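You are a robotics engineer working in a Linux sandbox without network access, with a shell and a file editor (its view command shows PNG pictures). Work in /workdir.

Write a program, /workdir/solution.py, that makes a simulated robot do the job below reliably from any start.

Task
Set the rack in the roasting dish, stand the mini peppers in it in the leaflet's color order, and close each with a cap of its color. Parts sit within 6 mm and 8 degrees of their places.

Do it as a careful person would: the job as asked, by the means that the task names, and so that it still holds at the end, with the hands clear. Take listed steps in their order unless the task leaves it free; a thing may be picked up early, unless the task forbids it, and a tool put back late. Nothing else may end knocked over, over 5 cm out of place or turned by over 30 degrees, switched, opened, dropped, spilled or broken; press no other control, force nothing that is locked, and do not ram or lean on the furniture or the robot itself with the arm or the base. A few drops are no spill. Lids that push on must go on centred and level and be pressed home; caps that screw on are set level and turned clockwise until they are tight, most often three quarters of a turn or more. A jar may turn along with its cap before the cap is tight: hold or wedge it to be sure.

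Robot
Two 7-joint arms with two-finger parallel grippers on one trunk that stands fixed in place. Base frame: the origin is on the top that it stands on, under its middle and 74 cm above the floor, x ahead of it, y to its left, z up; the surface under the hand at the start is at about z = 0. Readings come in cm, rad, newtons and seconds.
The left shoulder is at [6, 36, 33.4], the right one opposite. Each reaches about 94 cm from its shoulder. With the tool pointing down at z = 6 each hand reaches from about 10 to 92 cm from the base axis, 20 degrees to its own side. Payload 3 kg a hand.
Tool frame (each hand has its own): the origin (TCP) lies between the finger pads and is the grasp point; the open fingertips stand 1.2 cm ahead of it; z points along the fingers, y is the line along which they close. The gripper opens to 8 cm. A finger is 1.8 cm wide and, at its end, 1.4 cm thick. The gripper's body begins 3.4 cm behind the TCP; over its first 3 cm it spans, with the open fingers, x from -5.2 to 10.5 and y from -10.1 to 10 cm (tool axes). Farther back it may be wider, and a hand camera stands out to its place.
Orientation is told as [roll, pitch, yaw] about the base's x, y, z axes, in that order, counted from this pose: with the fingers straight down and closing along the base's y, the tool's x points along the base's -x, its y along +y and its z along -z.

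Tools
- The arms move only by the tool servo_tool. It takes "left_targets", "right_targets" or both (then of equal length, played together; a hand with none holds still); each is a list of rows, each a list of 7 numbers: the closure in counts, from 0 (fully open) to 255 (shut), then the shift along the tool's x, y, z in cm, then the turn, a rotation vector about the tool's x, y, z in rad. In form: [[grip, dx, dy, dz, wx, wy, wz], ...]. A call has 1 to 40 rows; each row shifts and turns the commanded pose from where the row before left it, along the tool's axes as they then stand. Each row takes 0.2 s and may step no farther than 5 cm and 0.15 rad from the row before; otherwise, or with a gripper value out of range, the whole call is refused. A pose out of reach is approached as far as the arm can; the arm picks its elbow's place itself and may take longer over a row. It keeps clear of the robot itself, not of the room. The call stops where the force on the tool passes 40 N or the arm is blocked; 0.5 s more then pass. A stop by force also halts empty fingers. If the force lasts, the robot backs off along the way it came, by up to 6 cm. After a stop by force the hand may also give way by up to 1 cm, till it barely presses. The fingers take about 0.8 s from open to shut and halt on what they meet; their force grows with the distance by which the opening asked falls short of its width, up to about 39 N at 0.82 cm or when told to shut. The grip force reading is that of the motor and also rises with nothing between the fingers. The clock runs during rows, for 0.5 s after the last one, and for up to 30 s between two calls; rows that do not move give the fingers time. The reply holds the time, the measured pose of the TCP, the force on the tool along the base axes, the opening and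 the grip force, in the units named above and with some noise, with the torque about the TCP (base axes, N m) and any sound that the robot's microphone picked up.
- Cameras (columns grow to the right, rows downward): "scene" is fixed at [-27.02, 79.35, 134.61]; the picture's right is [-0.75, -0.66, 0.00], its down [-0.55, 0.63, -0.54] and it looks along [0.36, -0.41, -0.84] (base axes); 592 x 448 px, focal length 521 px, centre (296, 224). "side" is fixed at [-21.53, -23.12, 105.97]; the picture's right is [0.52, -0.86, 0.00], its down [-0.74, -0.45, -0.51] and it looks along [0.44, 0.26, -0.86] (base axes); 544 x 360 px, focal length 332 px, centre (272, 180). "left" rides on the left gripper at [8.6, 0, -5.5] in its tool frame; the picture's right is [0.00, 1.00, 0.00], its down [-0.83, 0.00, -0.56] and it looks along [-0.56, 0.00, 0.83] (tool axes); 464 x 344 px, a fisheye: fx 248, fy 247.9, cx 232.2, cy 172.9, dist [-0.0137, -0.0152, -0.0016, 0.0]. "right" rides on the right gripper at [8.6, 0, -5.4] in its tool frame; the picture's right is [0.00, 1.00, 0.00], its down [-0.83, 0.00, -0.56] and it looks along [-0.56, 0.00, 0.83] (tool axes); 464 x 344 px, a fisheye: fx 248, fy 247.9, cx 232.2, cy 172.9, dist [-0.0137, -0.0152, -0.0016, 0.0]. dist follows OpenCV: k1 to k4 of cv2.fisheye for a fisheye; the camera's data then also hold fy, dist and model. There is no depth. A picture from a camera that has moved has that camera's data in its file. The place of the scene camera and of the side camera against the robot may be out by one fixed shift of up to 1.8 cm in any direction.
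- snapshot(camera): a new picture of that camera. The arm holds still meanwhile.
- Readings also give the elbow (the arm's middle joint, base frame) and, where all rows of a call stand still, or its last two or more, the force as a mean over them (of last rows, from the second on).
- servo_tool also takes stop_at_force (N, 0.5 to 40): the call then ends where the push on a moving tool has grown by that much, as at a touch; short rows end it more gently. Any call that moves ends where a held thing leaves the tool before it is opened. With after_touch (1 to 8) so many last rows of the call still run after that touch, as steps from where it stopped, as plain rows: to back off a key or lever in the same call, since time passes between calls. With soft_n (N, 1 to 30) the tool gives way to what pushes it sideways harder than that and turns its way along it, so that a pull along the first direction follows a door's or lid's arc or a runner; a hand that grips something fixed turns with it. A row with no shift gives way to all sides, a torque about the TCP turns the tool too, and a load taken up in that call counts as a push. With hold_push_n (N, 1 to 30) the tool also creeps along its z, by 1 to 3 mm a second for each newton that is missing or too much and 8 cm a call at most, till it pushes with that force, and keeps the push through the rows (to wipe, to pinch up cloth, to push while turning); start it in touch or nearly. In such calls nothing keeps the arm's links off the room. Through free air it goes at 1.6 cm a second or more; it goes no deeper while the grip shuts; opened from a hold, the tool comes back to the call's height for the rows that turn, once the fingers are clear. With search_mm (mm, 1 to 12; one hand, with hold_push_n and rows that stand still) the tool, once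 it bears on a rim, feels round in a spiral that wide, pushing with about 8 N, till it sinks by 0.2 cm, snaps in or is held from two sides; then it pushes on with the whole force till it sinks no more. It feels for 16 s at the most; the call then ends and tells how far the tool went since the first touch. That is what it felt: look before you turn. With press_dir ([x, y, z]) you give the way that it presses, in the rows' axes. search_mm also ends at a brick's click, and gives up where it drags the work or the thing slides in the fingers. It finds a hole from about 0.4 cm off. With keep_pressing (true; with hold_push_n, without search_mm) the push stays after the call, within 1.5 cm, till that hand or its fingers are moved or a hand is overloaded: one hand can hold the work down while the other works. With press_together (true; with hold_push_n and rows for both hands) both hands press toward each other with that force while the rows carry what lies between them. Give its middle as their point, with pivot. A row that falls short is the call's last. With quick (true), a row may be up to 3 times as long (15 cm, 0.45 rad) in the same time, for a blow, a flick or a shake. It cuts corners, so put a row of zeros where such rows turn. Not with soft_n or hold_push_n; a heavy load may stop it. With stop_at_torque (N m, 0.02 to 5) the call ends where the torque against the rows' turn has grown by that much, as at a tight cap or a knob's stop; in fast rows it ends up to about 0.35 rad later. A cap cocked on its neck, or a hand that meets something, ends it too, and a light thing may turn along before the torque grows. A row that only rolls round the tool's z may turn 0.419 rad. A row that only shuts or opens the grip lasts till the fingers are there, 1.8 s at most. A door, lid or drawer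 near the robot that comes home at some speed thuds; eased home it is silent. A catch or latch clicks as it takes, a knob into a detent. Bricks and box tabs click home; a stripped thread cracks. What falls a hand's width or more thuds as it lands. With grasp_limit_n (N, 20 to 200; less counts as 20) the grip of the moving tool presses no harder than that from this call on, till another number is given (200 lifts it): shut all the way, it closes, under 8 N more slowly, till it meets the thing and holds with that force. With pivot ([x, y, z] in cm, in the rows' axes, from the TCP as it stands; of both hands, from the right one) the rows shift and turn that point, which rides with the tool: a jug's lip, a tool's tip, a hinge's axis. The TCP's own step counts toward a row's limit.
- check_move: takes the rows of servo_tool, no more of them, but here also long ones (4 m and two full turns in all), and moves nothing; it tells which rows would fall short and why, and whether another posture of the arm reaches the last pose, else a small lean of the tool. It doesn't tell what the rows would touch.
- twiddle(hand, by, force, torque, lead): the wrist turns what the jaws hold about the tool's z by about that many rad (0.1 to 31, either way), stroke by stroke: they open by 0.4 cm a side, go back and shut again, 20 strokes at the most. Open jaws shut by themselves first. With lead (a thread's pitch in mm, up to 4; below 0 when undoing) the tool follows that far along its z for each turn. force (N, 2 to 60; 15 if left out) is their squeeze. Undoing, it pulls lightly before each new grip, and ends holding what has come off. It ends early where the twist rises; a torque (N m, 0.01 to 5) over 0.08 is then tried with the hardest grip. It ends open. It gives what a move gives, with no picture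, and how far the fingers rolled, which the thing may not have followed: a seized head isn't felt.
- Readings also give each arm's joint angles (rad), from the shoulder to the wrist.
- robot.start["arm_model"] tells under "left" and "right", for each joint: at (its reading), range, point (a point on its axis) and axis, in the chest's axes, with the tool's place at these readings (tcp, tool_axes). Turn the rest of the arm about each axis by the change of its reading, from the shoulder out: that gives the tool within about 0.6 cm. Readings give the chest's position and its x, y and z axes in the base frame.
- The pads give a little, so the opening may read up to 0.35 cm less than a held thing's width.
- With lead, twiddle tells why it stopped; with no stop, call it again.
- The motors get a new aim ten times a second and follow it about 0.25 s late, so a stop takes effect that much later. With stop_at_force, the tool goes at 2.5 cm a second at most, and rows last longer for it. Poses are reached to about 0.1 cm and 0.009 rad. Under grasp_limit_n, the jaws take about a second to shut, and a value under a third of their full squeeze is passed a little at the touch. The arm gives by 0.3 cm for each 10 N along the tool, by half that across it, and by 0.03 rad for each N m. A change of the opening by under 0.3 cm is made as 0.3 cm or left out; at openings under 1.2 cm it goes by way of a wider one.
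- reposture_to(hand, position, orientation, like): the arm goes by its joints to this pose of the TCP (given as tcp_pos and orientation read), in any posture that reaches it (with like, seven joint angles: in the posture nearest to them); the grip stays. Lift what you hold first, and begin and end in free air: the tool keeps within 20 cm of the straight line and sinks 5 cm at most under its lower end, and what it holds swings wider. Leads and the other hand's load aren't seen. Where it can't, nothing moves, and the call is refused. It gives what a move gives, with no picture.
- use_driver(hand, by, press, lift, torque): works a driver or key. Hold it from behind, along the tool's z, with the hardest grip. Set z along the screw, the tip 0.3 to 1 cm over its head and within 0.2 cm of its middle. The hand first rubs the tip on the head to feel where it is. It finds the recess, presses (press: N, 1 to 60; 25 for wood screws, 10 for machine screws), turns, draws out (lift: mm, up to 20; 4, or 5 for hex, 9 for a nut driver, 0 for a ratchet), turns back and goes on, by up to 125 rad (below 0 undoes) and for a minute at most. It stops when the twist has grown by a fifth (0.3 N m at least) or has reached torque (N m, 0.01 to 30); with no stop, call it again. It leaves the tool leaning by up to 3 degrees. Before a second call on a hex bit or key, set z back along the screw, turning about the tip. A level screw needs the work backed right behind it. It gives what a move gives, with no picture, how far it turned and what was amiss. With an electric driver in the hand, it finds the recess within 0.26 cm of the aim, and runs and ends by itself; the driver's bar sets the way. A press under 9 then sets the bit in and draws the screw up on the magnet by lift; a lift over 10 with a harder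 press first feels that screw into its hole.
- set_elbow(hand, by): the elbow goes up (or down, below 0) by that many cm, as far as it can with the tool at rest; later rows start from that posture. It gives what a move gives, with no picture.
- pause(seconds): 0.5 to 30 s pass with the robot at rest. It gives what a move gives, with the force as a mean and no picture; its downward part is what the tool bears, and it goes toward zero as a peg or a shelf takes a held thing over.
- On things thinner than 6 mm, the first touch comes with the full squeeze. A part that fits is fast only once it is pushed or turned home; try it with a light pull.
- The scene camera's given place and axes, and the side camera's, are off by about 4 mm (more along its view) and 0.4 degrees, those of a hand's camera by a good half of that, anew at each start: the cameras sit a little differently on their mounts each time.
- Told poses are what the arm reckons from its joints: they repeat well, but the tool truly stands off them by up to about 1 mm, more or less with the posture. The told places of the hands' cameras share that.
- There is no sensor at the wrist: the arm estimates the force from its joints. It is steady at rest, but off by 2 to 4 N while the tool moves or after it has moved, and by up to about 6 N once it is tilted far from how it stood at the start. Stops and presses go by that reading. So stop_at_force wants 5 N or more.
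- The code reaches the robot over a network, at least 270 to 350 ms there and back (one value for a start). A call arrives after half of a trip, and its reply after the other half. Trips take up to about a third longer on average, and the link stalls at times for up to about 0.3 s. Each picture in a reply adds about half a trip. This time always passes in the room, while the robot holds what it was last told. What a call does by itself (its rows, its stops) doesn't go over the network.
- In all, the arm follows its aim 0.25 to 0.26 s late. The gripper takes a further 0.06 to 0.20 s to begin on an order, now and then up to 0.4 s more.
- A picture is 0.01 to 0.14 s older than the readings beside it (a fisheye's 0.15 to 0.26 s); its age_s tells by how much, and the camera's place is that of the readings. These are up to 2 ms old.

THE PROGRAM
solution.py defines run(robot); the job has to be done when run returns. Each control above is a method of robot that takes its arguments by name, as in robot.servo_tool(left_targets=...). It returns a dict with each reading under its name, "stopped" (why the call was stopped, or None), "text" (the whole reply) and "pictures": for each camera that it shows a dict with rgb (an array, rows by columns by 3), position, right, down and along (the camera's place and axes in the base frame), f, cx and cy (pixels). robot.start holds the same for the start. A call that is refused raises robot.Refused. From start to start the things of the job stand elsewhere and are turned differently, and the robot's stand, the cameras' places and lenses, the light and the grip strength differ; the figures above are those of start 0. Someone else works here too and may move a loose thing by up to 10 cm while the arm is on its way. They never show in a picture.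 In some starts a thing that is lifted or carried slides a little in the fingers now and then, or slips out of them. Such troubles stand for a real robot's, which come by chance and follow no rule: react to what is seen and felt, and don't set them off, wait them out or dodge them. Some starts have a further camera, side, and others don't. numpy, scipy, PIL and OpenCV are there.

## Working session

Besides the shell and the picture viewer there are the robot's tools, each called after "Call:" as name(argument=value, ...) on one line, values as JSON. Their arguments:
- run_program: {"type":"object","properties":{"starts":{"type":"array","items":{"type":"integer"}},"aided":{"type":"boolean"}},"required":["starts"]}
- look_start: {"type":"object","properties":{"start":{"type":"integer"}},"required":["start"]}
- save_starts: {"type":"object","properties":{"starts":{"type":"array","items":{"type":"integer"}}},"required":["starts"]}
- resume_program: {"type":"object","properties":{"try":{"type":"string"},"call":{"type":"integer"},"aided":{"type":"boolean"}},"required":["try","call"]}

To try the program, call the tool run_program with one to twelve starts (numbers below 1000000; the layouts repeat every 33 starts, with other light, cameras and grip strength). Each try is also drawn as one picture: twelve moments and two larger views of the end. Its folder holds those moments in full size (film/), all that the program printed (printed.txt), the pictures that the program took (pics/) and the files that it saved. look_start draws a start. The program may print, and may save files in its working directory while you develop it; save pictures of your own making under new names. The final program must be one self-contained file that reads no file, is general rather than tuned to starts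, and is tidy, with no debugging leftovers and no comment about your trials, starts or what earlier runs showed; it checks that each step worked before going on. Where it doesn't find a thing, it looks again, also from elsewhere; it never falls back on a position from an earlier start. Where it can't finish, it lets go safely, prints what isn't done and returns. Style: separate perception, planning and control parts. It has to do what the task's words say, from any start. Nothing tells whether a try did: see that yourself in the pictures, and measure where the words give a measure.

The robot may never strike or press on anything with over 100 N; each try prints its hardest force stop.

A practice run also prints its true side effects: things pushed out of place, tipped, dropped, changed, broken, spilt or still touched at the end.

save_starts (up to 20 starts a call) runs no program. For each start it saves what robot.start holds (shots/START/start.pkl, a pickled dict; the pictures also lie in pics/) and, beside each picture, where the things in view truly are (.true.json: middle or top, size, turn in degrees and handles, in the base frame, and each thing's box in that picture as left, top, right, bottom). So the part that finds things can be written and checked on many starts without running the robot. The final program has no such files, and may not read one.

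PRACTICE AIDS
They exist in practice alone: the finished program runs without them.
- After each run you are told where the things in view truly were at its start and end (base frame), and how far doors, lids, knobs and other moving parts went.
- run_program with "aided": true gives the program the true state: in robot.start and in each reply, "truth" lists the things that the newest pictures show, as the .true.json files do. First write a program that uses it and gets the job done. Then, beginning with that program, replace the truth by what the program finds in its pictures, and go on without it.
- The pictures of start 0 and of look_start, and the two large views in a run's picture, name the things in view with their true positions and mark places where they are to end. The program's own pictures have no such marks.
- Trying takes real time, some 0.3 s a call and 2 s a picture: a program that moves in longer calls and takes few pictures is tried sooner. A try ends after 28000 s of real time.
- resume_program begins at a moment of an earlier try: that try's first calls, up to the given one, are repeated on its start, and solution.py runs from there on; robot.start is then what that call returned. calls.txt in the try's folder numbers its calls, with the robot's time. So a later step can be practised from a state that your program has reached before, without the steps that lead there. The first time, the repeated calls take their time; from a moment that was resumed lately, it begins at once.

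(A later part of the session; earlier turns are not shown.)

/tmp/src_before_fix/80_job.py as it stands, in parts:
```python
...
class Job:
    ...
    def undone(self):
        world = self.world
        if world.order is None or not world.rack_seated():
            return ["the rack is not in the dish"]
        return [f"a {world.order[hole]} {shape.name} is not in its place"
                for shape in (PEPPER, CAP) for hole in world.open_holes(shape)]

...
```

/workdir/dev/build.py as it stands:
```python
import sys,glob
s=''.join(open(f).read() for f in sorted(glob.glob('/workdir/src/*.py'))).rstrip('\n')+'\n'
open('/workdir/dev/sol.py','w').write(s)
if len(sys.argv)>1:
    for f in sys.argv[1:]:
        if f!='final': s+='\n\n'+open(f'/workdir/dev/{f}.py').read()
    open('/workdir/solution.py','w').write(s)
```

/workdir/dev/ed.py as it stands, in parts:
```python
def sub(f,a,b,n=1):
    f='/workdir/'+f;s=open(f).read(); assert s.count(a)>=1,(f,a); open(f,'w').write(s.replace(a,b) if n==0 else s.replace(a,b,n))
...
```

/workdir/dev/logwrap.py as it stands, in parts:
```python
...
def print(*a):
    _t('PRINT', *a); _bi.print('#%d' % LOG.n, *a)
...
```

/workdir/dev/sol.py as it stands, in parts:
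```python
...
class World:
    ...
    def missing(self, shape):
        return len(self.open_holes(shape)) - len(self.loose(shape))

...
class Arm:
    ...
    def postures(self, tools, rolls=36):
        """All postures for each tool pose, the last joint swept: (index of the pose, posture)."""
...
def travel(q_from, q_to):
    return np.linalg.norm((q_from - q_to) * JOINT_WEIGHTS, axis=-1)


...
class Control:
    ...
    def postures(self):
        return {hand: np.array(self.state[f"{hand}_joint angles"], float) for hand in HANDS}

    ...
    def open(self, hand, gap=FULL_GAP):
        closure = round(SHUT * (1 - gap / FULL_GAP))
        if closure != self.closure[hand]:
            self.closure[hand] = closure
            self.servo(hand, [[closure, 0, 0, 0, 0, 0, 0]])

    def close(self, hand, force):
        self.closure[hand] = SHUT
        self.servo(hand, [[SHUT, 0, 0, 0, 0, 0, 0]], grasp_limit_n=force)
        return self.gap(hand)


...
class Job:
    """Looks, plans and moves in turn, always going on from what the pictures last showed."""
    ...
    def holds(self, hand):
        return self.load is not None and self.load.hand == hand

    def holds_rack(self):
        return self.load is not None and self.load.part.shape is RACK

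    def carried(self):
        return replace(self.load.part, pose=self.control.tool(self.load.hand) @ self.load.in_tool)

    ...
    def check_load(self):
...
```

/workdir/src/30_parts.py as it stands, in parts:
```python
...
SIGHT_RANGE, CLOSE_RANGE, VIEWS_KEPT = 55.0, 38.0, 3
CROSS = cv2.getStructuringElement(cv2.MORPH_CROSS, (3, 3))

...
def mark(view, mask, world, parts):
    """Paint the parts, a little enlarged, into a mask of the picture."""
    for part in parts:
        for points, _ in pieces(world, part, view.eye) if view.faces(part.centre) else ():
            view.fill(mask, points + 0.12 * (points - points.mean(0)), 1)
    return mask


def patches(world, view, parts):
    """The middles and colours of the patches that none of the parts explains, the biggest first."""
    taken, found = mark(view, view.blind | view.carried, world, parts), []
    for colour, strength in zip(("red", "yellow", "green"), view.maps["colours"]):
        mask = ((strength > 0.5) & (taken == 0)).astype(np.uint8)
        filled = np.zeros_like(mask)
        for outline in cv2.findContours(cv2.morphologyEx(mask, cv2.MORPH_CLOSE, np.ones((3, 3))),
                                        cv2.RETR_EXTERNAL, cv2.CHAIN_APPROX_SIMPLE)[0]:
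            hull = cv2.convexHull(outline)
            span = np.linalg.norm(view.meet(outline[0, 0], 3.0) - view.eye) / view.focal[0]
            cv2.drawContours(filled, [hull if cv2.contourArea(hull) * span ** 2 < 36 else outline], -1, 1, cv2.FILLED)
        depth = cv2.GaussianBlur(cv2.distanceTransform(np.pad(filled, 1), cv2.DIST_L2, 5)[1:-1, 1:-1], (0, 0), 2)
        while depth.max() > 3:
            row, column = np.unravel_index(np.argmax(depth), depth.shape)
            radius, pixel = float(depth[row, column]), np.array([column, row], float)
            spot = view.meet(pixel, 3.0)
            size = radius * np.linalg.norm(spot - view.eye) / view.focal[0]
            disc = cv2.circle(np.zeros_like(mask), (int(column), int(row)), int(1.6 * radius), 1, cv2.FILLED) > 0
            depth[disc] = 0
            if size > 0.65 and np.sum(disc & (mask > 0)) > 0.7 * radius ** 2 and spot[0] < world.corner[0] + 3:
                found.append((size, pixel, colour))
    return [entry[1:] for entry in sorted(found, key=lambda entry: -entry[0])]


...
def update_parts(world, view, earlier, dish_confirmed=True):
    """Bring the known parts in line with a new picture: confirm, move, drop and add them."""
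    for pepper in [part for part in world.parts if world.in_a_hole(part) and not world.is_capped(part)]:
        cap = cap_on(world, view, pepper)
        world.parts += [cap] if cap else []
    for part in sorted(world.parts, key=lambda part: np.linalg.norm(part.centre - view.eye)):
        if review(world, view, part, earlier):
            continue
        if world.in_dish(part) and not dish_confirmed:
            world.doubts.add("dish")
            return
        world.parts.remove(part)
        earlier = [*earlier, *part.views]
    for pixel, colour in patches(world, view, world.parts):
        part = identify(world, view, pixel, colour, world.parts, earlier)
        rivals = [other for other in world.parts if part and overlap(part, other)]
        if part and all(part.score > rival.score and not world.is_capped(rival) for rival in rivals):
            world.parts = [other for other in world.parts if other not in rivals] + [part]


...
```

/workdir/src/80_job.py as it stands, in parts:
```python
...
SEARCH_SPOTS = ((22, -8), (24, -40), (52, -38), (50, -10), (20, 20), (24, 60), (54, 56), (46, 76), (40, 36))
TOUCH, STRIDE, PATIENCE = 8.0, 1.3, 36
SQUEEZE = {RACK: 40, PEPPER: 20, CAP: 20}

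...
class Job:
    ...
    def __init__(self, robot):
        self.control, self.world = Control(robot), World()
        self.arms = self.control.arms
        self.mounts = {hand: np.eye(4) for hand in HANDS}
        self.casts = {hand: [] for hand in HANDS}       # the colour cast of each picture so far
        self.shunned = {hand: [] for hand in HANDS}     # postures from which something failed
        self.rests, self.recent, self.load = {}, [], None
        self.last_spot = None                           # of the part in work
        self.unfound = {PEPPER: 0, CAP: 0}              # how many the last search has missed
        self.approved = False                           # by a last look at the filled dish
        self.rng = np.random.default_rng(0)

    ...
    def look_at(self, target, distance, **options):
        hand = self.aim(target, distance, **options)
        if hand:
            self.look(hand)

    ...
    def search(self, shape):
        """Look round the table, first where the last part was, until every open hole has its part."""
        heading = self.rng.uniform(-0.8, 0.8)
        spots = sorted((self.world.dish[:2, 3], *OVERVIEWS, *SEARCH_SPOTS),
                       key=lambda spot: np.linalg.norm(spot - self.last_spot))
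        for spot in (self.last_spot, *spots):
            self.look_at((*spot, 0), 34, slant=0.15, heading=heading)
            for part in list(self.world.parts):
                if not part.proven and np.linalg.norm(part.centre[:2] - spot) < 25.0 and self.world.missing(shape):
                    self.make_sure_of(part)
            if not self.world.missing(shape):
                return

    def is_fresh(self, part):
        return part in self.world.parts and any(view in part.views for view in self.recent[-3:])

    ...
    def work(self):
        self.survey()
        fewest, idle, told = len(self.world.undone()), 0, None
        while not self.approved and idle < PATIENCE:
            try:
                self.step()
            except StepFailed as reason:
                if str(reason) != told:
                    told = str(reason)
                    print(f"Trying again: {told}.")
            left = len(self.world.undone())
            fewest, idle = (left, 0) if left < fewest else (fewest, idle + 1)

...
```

View /workdir/view/a.png

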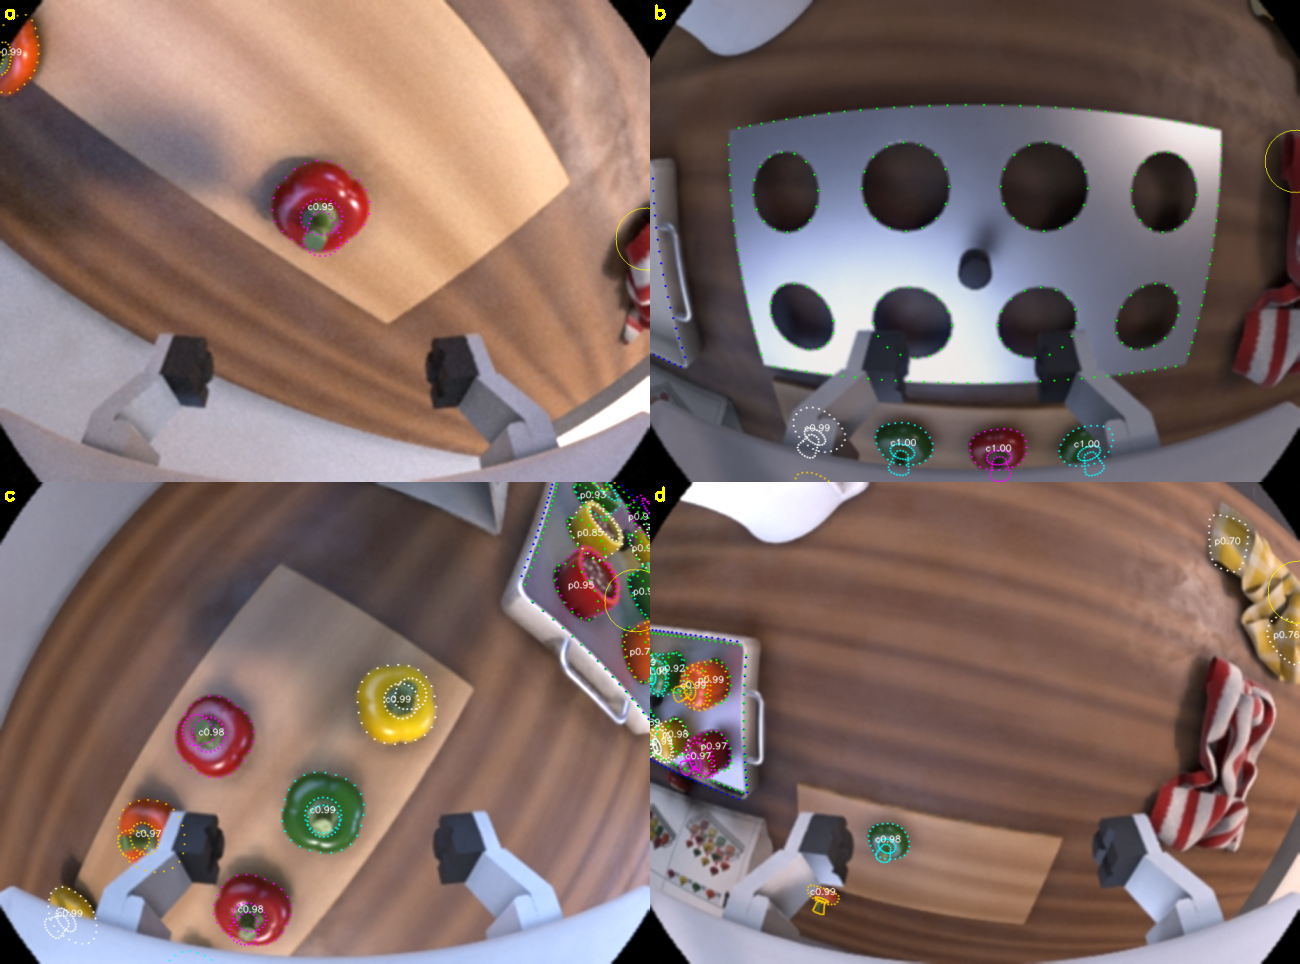

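```bash
cd /workdir/dev; export OMP_NUM_THREADS=1; cat > x.py <<'E'
from ed import *
sub('src/30_parts.py','''if size > 0.65 and''','''if size > least and''')
sub('src/30_parts.py','''def patches(world, view, parts):
    """The middles and colours of the patches that none of the parts explains, the biggest first."""
    taken, found = mark(view, view.blind | view.carried, world, parts), []''',
'''def patches(world, view, least):
    """The middles and colours of the patches, at least so thick, that no known part explains; the biggest first."""
    taken, found = mark(view, view.blind | view.carried, world, world.parts), []''')
sub('src/30_parts.py','''        earlier = [*earlier, *part.views]
    for pixel, colour in patches(world, view, world.parts):
''','''        earlier = [*earlier, *part.views]
    add_parts(world, view, earlier, FULL_PATCH)


def add_parts(world, view, earlier, least):
    for pixel, colour in patches(world, view, least):
''')
sub('src/30_parts.py','''CROSS = cv2''','''FULL_PATCH, THIN_PATCH = 1.1, 0.65      # half widths; an upturned cap may show no more than a crescent
CROSS = cv2''')
sub('src/80_job.py','''            self.look_at((*spot, 0), 34, slant=0.15, heading=heading)
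''','''            self.look_at((*spot, 0), 34, slant=0.15, heading=heading)
            if self.recent and self.world.missing(shape):
                add_parts(self.world, self.recent[-1], self.recent[:-1], THIN_PATCH)
''')
E
python3 x.py; cd ..; python3 dev/build.py; python3 dev/lint.py; sed -n 1,125p src/45_solids.py; cat src/50_plan.py | sed -n 1,163p
```

```text
undefined set()
unused []
long [] lines 2686
class Solid:
    """A box, or with a radius a box or cylinder that is rounded about its z."""

    def __init__(self, frame, centre, half, radius=0.0):
        self.frame, self.half, self.radius = frame @ pose(centre), np.array(half, float), radius
        self.extent = np.abs(self.frame[:3, :3]) @ (self.half + (radius, radius, 0))

    def distance(self, points):
        over = np.abs(to_local(self.frame, points)) - self.half
        x, y, z = over[..., 0], over[..., 1], over[..., 2]
        side = np.hypot(np.maximum(x, 0), np.maximum(y, 0)) + np.minimum(np.maximum(x, y), 0) - self.radius
        return np.hypot(np.maximum(side, 0), np.maximum(z, 0)) + np.minimum(np.maximum(side, z), 0)


def clearance(solids, spheres, limit=6.0):
    """The least distance, up to the limit, between the solids and each set of balls."""
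    centres, radii = spheres[..., :3], spheres[..., 3]
    least = np.full(radii.shape, limit)
    if radii.size == 0:
        return least.min(-1)
    sets = tuple(range(radii.ndim - 1))
    low, high = (centres - radii[..., None]).min(sets), (centres + radii[..., None]).max(sets)
    for solid in solids:
        middle, reach = solid.frame[:3, 3], solid.extent + limit
        near = np.all((low < middle + reach) & (high > middle - reach), -1)
        if near.any():
            least[..., near] = np.minimum(least[..., near], solid.distance(centres[..., near, :]) - radii[..., near])
    return least.min(-1)


def placed(T, spheres):
    centres = apply(T, spheres[:, :3])
    return np.concatenate([centres, np.broadcast_to(spheres[:, 3:], centres.shape[:-1] + (1,))], -1)


def part_solids(part):
    if part.shape is RACK:
        return [Solid(part.pose, (0, 0, RACK_TOP / 2), (*RACK_HALF, RACK_TOP / 2)),
                Solid(part.pose, (0, 0, KNOB_TOP / 2), (0, 0, KNOB_TOP / 2), KNOB_RADIUS)]
    if part.shape is PEPPER:
        return [Solid(part.pose, (0, 0, 3.4), (0, 0, 2.2), 2.6), Solid(part.pose, (0, 0, 0.6), (0, 0, 0.6), 2.1)]
    return [Solid(part.pose, (0, 0, 0.8), (0, 0, 0.8), 2.45), Solid(part.pose, (0, 0, 1.8), (0, 0, 0.25), 1.9),
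            Solid(part.pose, (0, 0, 2.9), (0, 0, 1.0), 0.7)]


def part_balls(shape):
    """A part as balls in its own frame."""
    if shape is RACK:
        return balls(grid(np.linspace(-15.6, 15.6, 13), np.linspace(-7.9, 7.9, 7), (1.2,)), 1.3)
    if shape is PEPPER:
        return np.vstack([balls([(0, 0, 1.9)], 1.9), balls(1.3 * circle(8) + (0, 0, 4.4), 1.3)])
    return np.vstack([balls(1.75 * circle(10) + (0, 0, 1.3), 0.6), balls([(0, 0, 3.2)], 0.7)])


def dish_solids(dish):
    (long, wide), high, wall = DISH_HALF, DISH_RIM / 2, DISH_WALL / 2
    solids = [Solid(dish, (0, 0, DISH_FLOOR / 2), (long, wide, DISH_FLOOR / 2))]
    for side in (1, -1):
        solids += [Solid(dish, (0, side * (wide - wall), high), (long, wall, high)),
                   Solid(dish, (side * (long - wall), 0, high), (wall, wide, high)),
                   Solid(dish, (side * (long + 1.5), 0, high), (1.5, 4.3, high))]
    return solids


def leaflet_solids(leaflet):
    """The sheet, the back and the foot of the leaflet's stand; its frame has x pointing into it."""
    half = SHEET_WIDTH / 2 + 0.3
    sheet = leaflet @ pose(rotation=turn((0, 1, 0), SHEET_LEAN))
    return [Solid(sheet, (1.0, 0, SHEET_HEIGHT / 2), (1.3, half, SHEET_HEIGHT / 2 + 0.3)),
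            Solid(leaflet, (SHEET_FOOT - 4.5, 0, 13.0), (4.5, half, 13.0)),
            Solid(leaflet, (SHEET_FOOT / 2 + 2, 0, 4.0), (SHEET_FOOT / 2 - 2, half, 4.0))]


def pole_solids():
    """The camera pole between the arms, and its clamp."""
    return [Solid(axis_pose((0.8, 0, 0), (-0.185, 0, 1)), (0, 0, 55), (0, 0, 55), 3.5),
            Solid(pose(), (-1, 0, 5.5), (3, 0, 5.5), 5.0)]


def room_solids(world):
    """The table, the walls, the window sill and the pole. The walls stand just behind the table's edges."""
    wall_x, wall_y = world.corner + (1.0, -0.4)
    return [Solid(pose(), (0, 0, -50), (300, 300, 50)),
            Solid(pose(), (wall_x + 50, 0, 0), (50, 300, 300)),
            Solid(pose(), (0, wall_y - 50, 0), (300, 50, 300)),
            Solid(pose(), (wall_x, 0, 27.5), (6.5, 300, 3.5))] + pole_solids()


def base_solids(arm):
    """An arm's column and, second, the wider zone round its foot that the robot keeps out of."""
    foot = pose((*arm.shoulder[:2], 0))
    return [Solid(foot, (0, 0, 15), (0, 0, 15), 6.5), Solid(foot, (0, 0, 7.7), (0, 0, 7.7), 10.7),
            Solid(foot, (-5, 0, 1.5), (6, 5, 1.5), 4.8)]


def arm_solids(arm, q):
    links, tool = arm.link_balls(q)
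    return ([Solid(pose(), ball[:3], (0, 0, 0.85 * ball[3]), ball[3]) for ball in links]
            + [Solid(tool, (3.0, 0, -7.5), (8.3, 10.4, 8.8))])


def screen_solids(arms, hand, postures):
    """The parts of the robot that may stand in the sight of a hand's camera."""
    other = other_hand(hand)
    return arm_solids(arms[other], postures[other]) + [base_solids(arm)[0] for arm in arms.values()] + pole_solids()


def world_solids(world):
    """Everything on and round the table. Until the leaflet is found, wide bounds stand in for it."""
    solids = room_solids(world)
    if world.leaflet is None:
        solids.append(Solid(pose((41, 20, 0), turn((0, 1, 0), SHEET_LEAN)), (10, 0, 15), (10, 40, 15)))
        solids.append(Solid(pose(), (0, 0, 4), (300, 300, 4)))
    else:
        solids += leaflet_solids(world.leaflet)
    if world.dish is not None:
        solids += dish_solids(world.dish)
    if world.rack is not None:
        solids += part_solids(world.rack_part())
    solids += [Solid(board, (0, 0, BOARD_TOP / 2), (*half, BOARD_TOP / 2)) for half, board in world.boards]
    for part in world.parts:
        solids += part_solids(part)
    return solids


# ----------------------------------------------------------------------------------------------
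# Planning: postures and paths
# ----------------------------------------------------------------------------------------------

LINK_MARGIN, SELF_MARGIN, PATH_MARGIN, BUMP_MARGIN = 1.5, 1.0, 2.0, 6.0
JOINT_WEIGHTS = np.array([1.0, 1.0, 1.0, 1.0, 0.7, 0.7, 0.5])
CAMERA_MOUNT = pose((8.6, 0, -5.5), np.array([(0, 1, 0), (-0.827, 0, -0.562), (-0.562, 0, 0.827)]).T)


def travel(q_from, q_to):
    return np.linalg.norm((q_from - q_to) * JOINT_WEIGHTS, axis=-1)


class Space:
    """The free space of one arm, with the other arm standing still."""

    def __init__(self, arms, hand, postures, solids):
        other = other_hand(hand)
        self.hand, self.arm, self.q = hand, arms[hand], postures[hand]
        self.column = base_solids(self.arm)
        self.solids = solids + base_solids(arms[other]) + arm_solids(arms[other], postures[other])

    def hand_room(self, tools, spheres):
        return clearance(self.solids + self.column, placed(tools, spheres))

    def arm_room(self, q):
        """How far the links keep from the room, the arm itself and its bumps, beyond their margins."""
        links, tool = self.arm.link_balls(q)
        outline = np.vstack([balls(grid((0,), (-7.6, 0, 7.6), (-6.5,)), 3.4), balls([(9.2, 0, -6.4)], 2.1),
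                             balls([(0, 7.6, -13.7)], 2.4)])
        far_end = np.concatenate([links[..., 10:, :], placed(tool, outline)], -2)
        apart = far_end[..., :, None, :] - links[..., None, :4, :] * (1, 1, 1, -1)
        own = np.min(np.linalg.norm(apart[..., :3], axis=-1) - apart[..., 3], (-1, -2))
        own = np.minimum(own, clearance(self.column, links[..., 8:, :]))
        room = np.minimum(clearance(self.solids, links) - LINK_MARGIN, own - SELF_MARGIN)
        for bump in self.arm.bumps:
            room = np.minimum(room, np.linalg.norm(links - bump, axis=-1)[..., 10:].max(-1) - BUMP_MARGIN)
        return room

    def strain(self, q, room):
        """The cost of a posture: near an obstacle, near a joint limit or with the wrist twisted."""
        return (0.25 * np.maximum(3.0 - room, 0) ** 2 + 6.0 * np.maximum(0.4 - self.arm.slack(q), 0)
                + 0.15 * (q[..., 2] ** 2 + q[..., 4] ** 2))

    def stances(self, tools, rolls=36):
        """The free postures for the tool poses: (index of the pose, posture, cost).

        For a pose nearby they include the posture that a straight move from here ends in.
        """
        index, q = self.arm.postures(tools, rolls)
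        here = self.arm.forward(self.q)[0]
        near = np.flatnonzero((np.linalg.norm(tools[:, :3, 3] - here[:3, 3], axis=1) < 14.0)
                              & (np.sum(tools[:, :3, :3] * here[:3, :3], (1, 2)) > 1 + 2 * np.cos(0.5)))
        if len(near):
            glided = self.arm.follow(np.tile(self.q, (len(near), 1)), tools[near])[:, -1]
            good = self.arm.slack(glided) > 0.1
            index, q = np.r_[index, near[good]], np.r_[q, glided[good]]
        room = self.arm_room(q)
        free = room > 0
        return index[free], q[free], self.strain(q[free], room[free])

    def passable(self, q_from, q_to, spheres, keep_level, ceiling):
        q = np.linspace(q_from, q_to, 3 + int(np.abs(q_to - q_from).max() / 0.035))
        tools = self.arm.forward(q)[0]
        points = tools[:, :3, 3]
        if points[:, 2].min() < points[[0, -1], 2].min() - 4.0 or points[:, 2].max() > ceiling:
            return False
        if np.linalg.norm(points - np.linspace(points[0], points[-1], len(q)), axis=1).max() > 17.0:
            return False
        if keep_level and dot(tools[:, 2, :3], tools[0, 2, :3]).min() < np.cos(keep_level):
            return False
        room = self.arm_room(q)
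        if room.min() < min(0.0, room[0] - 0.1, room[-1] - 0.1):
            return False
        room = self.hand_room(tools, spheres)
        return room.min() >= min(PATH_MARGIN, room[0] - 0.1, room[-1] - 0.1)

    def route(self, goal, spheres, rng, barred, keep_level, headrooms):
        """Postures to go through, joint by joint, from the present one to the goal; or None.

        The tool rises above its higher end by no more than the first of the headrooms that will do.
        """
        ends = np.array([self.q, goal])
        tools = self.arm.forward(ends)[0]
        lifted = [self.arm.follow(ends, raised(tools, height))[:, -1] for height in (6, 14, 24)]
        anchors = np.concatenate([ends] + lifted)
        for ceiling, spread in grid(tools[:, 2, 3].max() + headrooms, (0.15, 0.35, 0.7)):
            share = rng.random((160, 1))
            extra = (share * anchors[0::2][rng.integers(4, size=160)]
                     + (1 - share) * anchors[1::2][rng.integers(4, size=160)] + rng.normal(0, spread, (160, 7)))
            extra = self.arm.lowered(np.concatenate(lifted + [extra]), ceiling - 2.0)
            free = (self.arm.slack(extra) > 0.1) & (self.arm_room(extra) > 0.5)
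            free &= self.hand_room(self.arm.forward(extra)[0], spheres) > PATH_MARGIN + 0.5
            passable = partial(self.passable, spheres=spheres, keep_level=keep_level, ceiling=ceiling)
            path = self.search(np.concatenate([ends, extra[free][:70]]), passable, barred)
            if path is not None:
                return path
        return None

    @staticmethod
    def search(nodes, passable, barred):
        """The shortest way from node 0 to node 1; edges are checked only once they are on it."""
        lengths = travel(nodes[:, None], nodes[None]) + 0.4
        for q_from, q_to in barred:
            lengths[np.outer(travel(nodes, q_from) < 0.1, travel(nodes, q_to) < 0.1)] = np.inf
        checked = set()
        for _ in range(150):
            before = dijkstra(np.where(np.isfinite(lengths), lengths, 0), indices=0, return_predecessors=True)[1]
            if before[1] < 0:
                return None
            path = [1]
            while path[0] != 0:
                path.insert(0, before[path[0]])
            for edge in zip(path, path[1:]):
                if edge not in checked and not passable(*nodes[list(edge)]):
                    lengths[edge] = lengths[edge[::-1]] = np.inf
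                    break
                checked.add(edge)
            else:
                return nodes[path[1:]]
        return None

    def rest(self, corner):
        """A posture with the hand drawn up and out of the other arm's way."""
        x, y, z = self.arm.shoulder
        spots = [(x + ahead, max(y + np.sign(y) * 25, corner[1] + 17), z + 10) for ahead in (30, 36)]
        _, q, strain = self.stances(pose(spots, TOOL_DOWN))
        return q[np.argmin(strain + 0.3 * np.abs(q[:, 6]))] if len(q) else self.q

    def lookouts(self, target, distance, spheres, slant=0.0, heading=None, away_from=None, count=4):
        """Postures, best first, whose camera sees the target from about that distance.

        slant is the angle of the line of sight from the vertical; heading, if given, is the way
        that the camera faces; away_from is a point that the camera should keep well off.
        """
        headings = np.arange(16) * np.pi / 8 if heading is None else heading + np.array([0, -0.2, 0.2])
        options = grid(headings, slant + np.array([0, -0.25, 0.25]), (1.0, 1.25, 1.6))
        facing = turn(UP, options[:, 0])
        sight = facing @ turn((0, 1, 0), -options[:, 1]) @ -UP
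        pitch = np.radians(34 - 8) - options[:, 1]
        tools = pose(rotation=facing @ turn((0, 1, 0), pitch) @ TOOL_DOWN)
        eyes = np.asarray(target) - sight * distance * options[:, 2:]
        tools[:, :3, 3] = eyes - tools[:, :3, :3] @ CAMERA_MOUNT[:3, 3]
        cost = 4.0 * np.abs(options[:, 1] - slant) + 4.0 * (options[:, 2] - 1)
        if heading is not None:
            cost += 3.0 * np.abs(options[:, 0] - heading)
        if away_from is not None:
            cost += 12.0 * np.maximum(dot(-sight, unit(np.asarray(away_from) - target)) - 0.75, 0)
        free = np.flatnonzero(self.hand_room(tools, spheres) > PATH_MARGIN + 1.0)
        index, q, strain = self.stances(tools[free], rolls=24)
        total = cost[free[index]] + strain + travel(q, self.q)
        return distinct(q[np.argsort(total)], count)


def distinct(postures, count):
    """The first few postures that differ clearly from each other."""
    chosen = []
    while len(postures) and len(chosen) < count:
        chosen.append(postures[0])
        postures = postures[travel(postures, postures[0]) > 0.5]
    return chosen
```

```bash
cd /workdir/dev; export OMP_NUM_THREADS=1; cat > x.py <<'E'
from ed import *
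sub('src/80_job.py','''TOUCH, STRIDE, PATIENCE = 8.0, 1.3, 36
''','''TOUCH, STRIDE = 8.0, 1.3
PATIENCE, VAIN_SEARCH = 36, 5       # steps without progress, and as how many more a vain search counts
''')
sub('src/80_job.py','''        self.approved = False                           # by a last look at the filled dish
''','''        self.idle = 0                                   # steps since the last progress
        self.approved = False                           # by a last look at the filled dish
''')
sub('src/80_job.py','''        heading = self.rng.uniform(-0.8, 0.8)
''','''        heading, slant = self.rng.uniform((-0.8, -0.2), (0.8, 0.3))
''')
sub('src/80_job.py','''34, slant=0.15, heading=heading)
            if self.recent''','''34, slant=slant, heading=heading)
            if self.recent''')
sub('src/80_job.py','''            if not self.world.missing(shape):
                return

''','''            if not self.world.missing(shape):
                return
        self.idle += VAIN_SEARCH

''')
sub('src/80_job.py','''        fewest, idle, told = len(self.world.undone()), 0, None
        while not self.approved and idle < PATIENCE:''','''        fewest, told = len(self.world.undone()), None
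        while not self.approved and self.idle < PATIENCE:''')
sub('src/80_job.py','''            fewest, idle = (left, 0) if left < fewest else (fewest, idle + 1)''','''            fewest, self.idle = (left, 0) if left < fewest else (fewest, self.idle + 1)''')
E
python3 x.py; cd ..; python3 dev/build.py; python3 dev/lint.py; cat dev/drop.py; cat dev/logwrap.py | head -70
```

```text
undefined set()
unused []
long [] lines 2689
_hover0 = Job.hover_over
_drops = {}
def _hover(self, stop):
    _hover0(self, stop)
    if not _drops:
        rng = np.random.default_rng(int(abs(self.control.robot.start['right_tcp_pos'][0] * 1000 + self.world.dish[1, 3] * 977)))
        _drops.update(rng=rng, pepper=int(rng.integers(9, 15)), cap=int(rng.integers(1, 8)))
    if self.load and not self.holds_rack() and within(self.world.dish, DISH_HALF, stop.part_pose[:3, 3]):
        name = self.load.part.shape.name
        if _drops.get(name) == len(self.world.undone()):
            del _drops[name]; hand = self.load.hand
            self.slide(hand, pose((*_drops['rng'].uniform(-4, 4, 2), 1.0)) @ self.control.tool(hand))
            print("DROP", self.carried(), np.round(to_local(self.world.dish, self.carried().centre), 1))
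            self.control.open(hand); self.control.close(hand, 20); self.check_load()
Job.hover_over = _hover
import pickle as _pk, time as _tm, traceback as _tb, builtins as _bi
_run = run
_OUT = []
def _t(*a):
    _OUT.append('#%d t%.0f c%.0f ' % (LOG.n, LOG.state['t'], _tm.process_time() - _T0) + ' '.join(str(x) for x in a))
def print(*a):
    _t('PRINT', *a); _bi.print('#%d' % LOG.n, *a)
def _r(x, n=1): return np.round(np.asarray(x, float), n).tolist()
def _p(p): return '%s c%s tilt%.0f s%.2f v%d' % (p, _r(p.centre, 2), np.degrees(tilt_of(p.pose)), p.score, len(p.views)) + ('' if p.proven else ' UNPROVEN')
def _stop(s): return '%s tcp%s z%s cost%.1f' % (s.hand, _r(s.tool[:3, 3]), _r(s.tool[:3, 2], 2), s.cost)
class _Logged:
    def __init__(s, r):
        s._r = r; s.start = r.start; s.Refused = r.Refused; s.log = []; s.state = r.start; s.n = 0; s.worlds = {}; s.qs = {}; s.likes = {}
    def __getattr__(s, name):
        def call(**kw):
            s.n += 1
            if 'like' in kw: s.likes[s.n] = kw['like']
            try: rep = getattr(s._r, name)(**kw)
            except s.Refused as e:
                _t('REFUSED', name, kw.get('hand'), _r(kw.get('position', 0)), _r(kw.get('like', 0), 2), e); raise
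            if 'left_tcp_pos' in rep: s.state = rep; s.qs[s.n] = {h: rep[h + '_joint angles'] for h in HANDS}
            h = kw.get('hand') or kw.get('camera') or ('left' if 'left_targets' in kw else 'right')
            if name != 'snapshot':
                _t('  ', name[:5], h, _r(rep[h + '_tcp_pos'], 2), 'gap', rep[h + '_finger_gap'], 'F', _r(rep[h + '_ft_force']),
                   {k: v for k, v in kw.items() if k not in ('left_targets', 'right_targets', 'hand', 'position', 'orientation', 'like')} or '',
                   'dq%s' % _r(np.array(rep[h + '_joint angles']) - kw['like'], 1) if 'like' in kw and np.abs(np.array(rep[h + '_joint angles']) - kw['like']).max() > 0.15 else '',
                   'STOP ' + rep['stopped'][:150] if rep.get('stopped') else '')
            extra = [l for l in rep['text'].split('\n') if not l.startswith(('left', 'right', 'chest', 't:', 'head', 'taken', 'stopped', 'stops so far', 'hardest press'))]
            if extra: _t('TEXT', extra)
            if name == 'snapshot':
                rep['state'] = {k: v for k, v in s.state.items() if k not in ('pictures', 'truth', 'text', 'arm_model')}
                s.log.append(('#%d' % s.n, kw['camera'], rep))
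            return rep
        return call
def _wrap(cls, name, before=None, after=None):
    f = getattr(cls, name)
    def g(self, *a, **k):
        m = before and before(self, *a, **k)
        if m is not None: _t(name, m)
        out = f(self, *a, **k)
        if after:
            m = after(self, out, *a, **k)
            if m is not None: _t(name, '->', m)
        return out
    setattr(cls, name, g)
def _dump(job):
    w = job.world
    return dict(corner=w.corner, leaflet=w.leaflet, order=w.order, dish=w.dish, rack=w.rack, boards=list(w.boards), mounts=dict(job.mounts),
                parts=[(p.shape.name, p.colour, p.pose, p.score, len(p.views)) for p in w.parts],
                load=job.load and (job.load.part.shape.name, job.load.part.colour, job.carried().pose, job.load.part.score))
def _after_look(job, view, *a, **k):
    LOG.worlds[len(LOG.log) - 1] = _dump(job); w = job.world
    m = 'pic%d %dP %dC dish%s' % (len(LOG.log) - 1, sum(p.shape is PEPPER for p in w.parts), sum(p.shape is CAP for p in w.parts), _r([*w.dish[:2, 3], np.degrees(yaw_of(w.dish))], 2))
    if w.rack is not None: m += ' rack%s' % _r([*w.rack[:3, 3], np.degrees(yaw_of(w.rack))], 2)
    if job.load: m += ' LOAD ' + _p(job.carried()) + ' intool%s' % _r(job.load.in_tool[:3, 3], 2)
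    return m
_wrap(Job, 'take_in', after=_after_look)
_wrap(Job, 'clear_up', before=lambda j: str(j.world.doubts) + _after_look(j, None) if j.world.doubts else None)
_wrap(Job, 'survey', after=lambda j, o: '\n   '.join([str(j.world.order)] + [_p(p) for p in j.world.parts]))
_wrap(Job, 'take', before=lambda j, t, *a: _p(t.part) + ' | ' + _stop(t.pick) + ' | ' + _stop(t.place))
_wrap(Job, 'release', before=lambda j, *a: _p(j.carried()))
_wrap(Job, 'plan_place', after=lambda j, o, *a: _stop(o) if o else 'None')
_wrap(Job, 'search', before=lambda j, *a: '')
_wrap(Planner, 'next_move', after=lambda j, o, *a: o and '%s hole %s cost %.1f' % (o.transfer.part, o.hole, o.transfer.cost))
_wrap(Job, 'stand_back', before=lambda j: '\n   '.join([''] + [_p(p) for p in j.world.parts]))
def run(robot):
    global LOG, _T0
    LOG = _Logged(robot); _T0 = _tm.process_time()
    try: _run(LOG)
    except Exception: print(_tb.format_exc()[-1200:])
```

```bash
cd /workdir; export OMP_NUM_THREADS=1; cat > dev/wild.py <<'E'
_stride0 = Job.stride_to
_drops = {}
def _stride(self, hand, goal):
    if not _drops:
        _drops.update(rng=np.random.default_rng(int(abs(self.control.robot.start['right_tcp_pos'][0] * 1000 + self.control.robot.start['left_tcp_pos'][1] * 977))), n=0)
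    rng = _drops['rng']; q = self.control.postures()[hand]
    if self.holds(hand) and not self.holds_rack() and _drops['n'] < 4 and travel(q, goal) > 0.3 and rng.random() < 0.16:
        _drops['n'] += 1
        _stride0(self, hand, q + rng.uniform(0.1, 0.95) * (goal - q))
        print("DROP", self.carried(), np.round(self.carried().centre, 1))
        self.control.open(hand); self.control.close(hand, 20); self.check_load()
    return _stride0(self, hand, goal)
Job.stride_to = _stride
E
python3 dev/build.py wild logwrap; mkdir -p /tmp/src_v3a; cp src/* /tmp/src_v3a/
```

```text
(no output)
```

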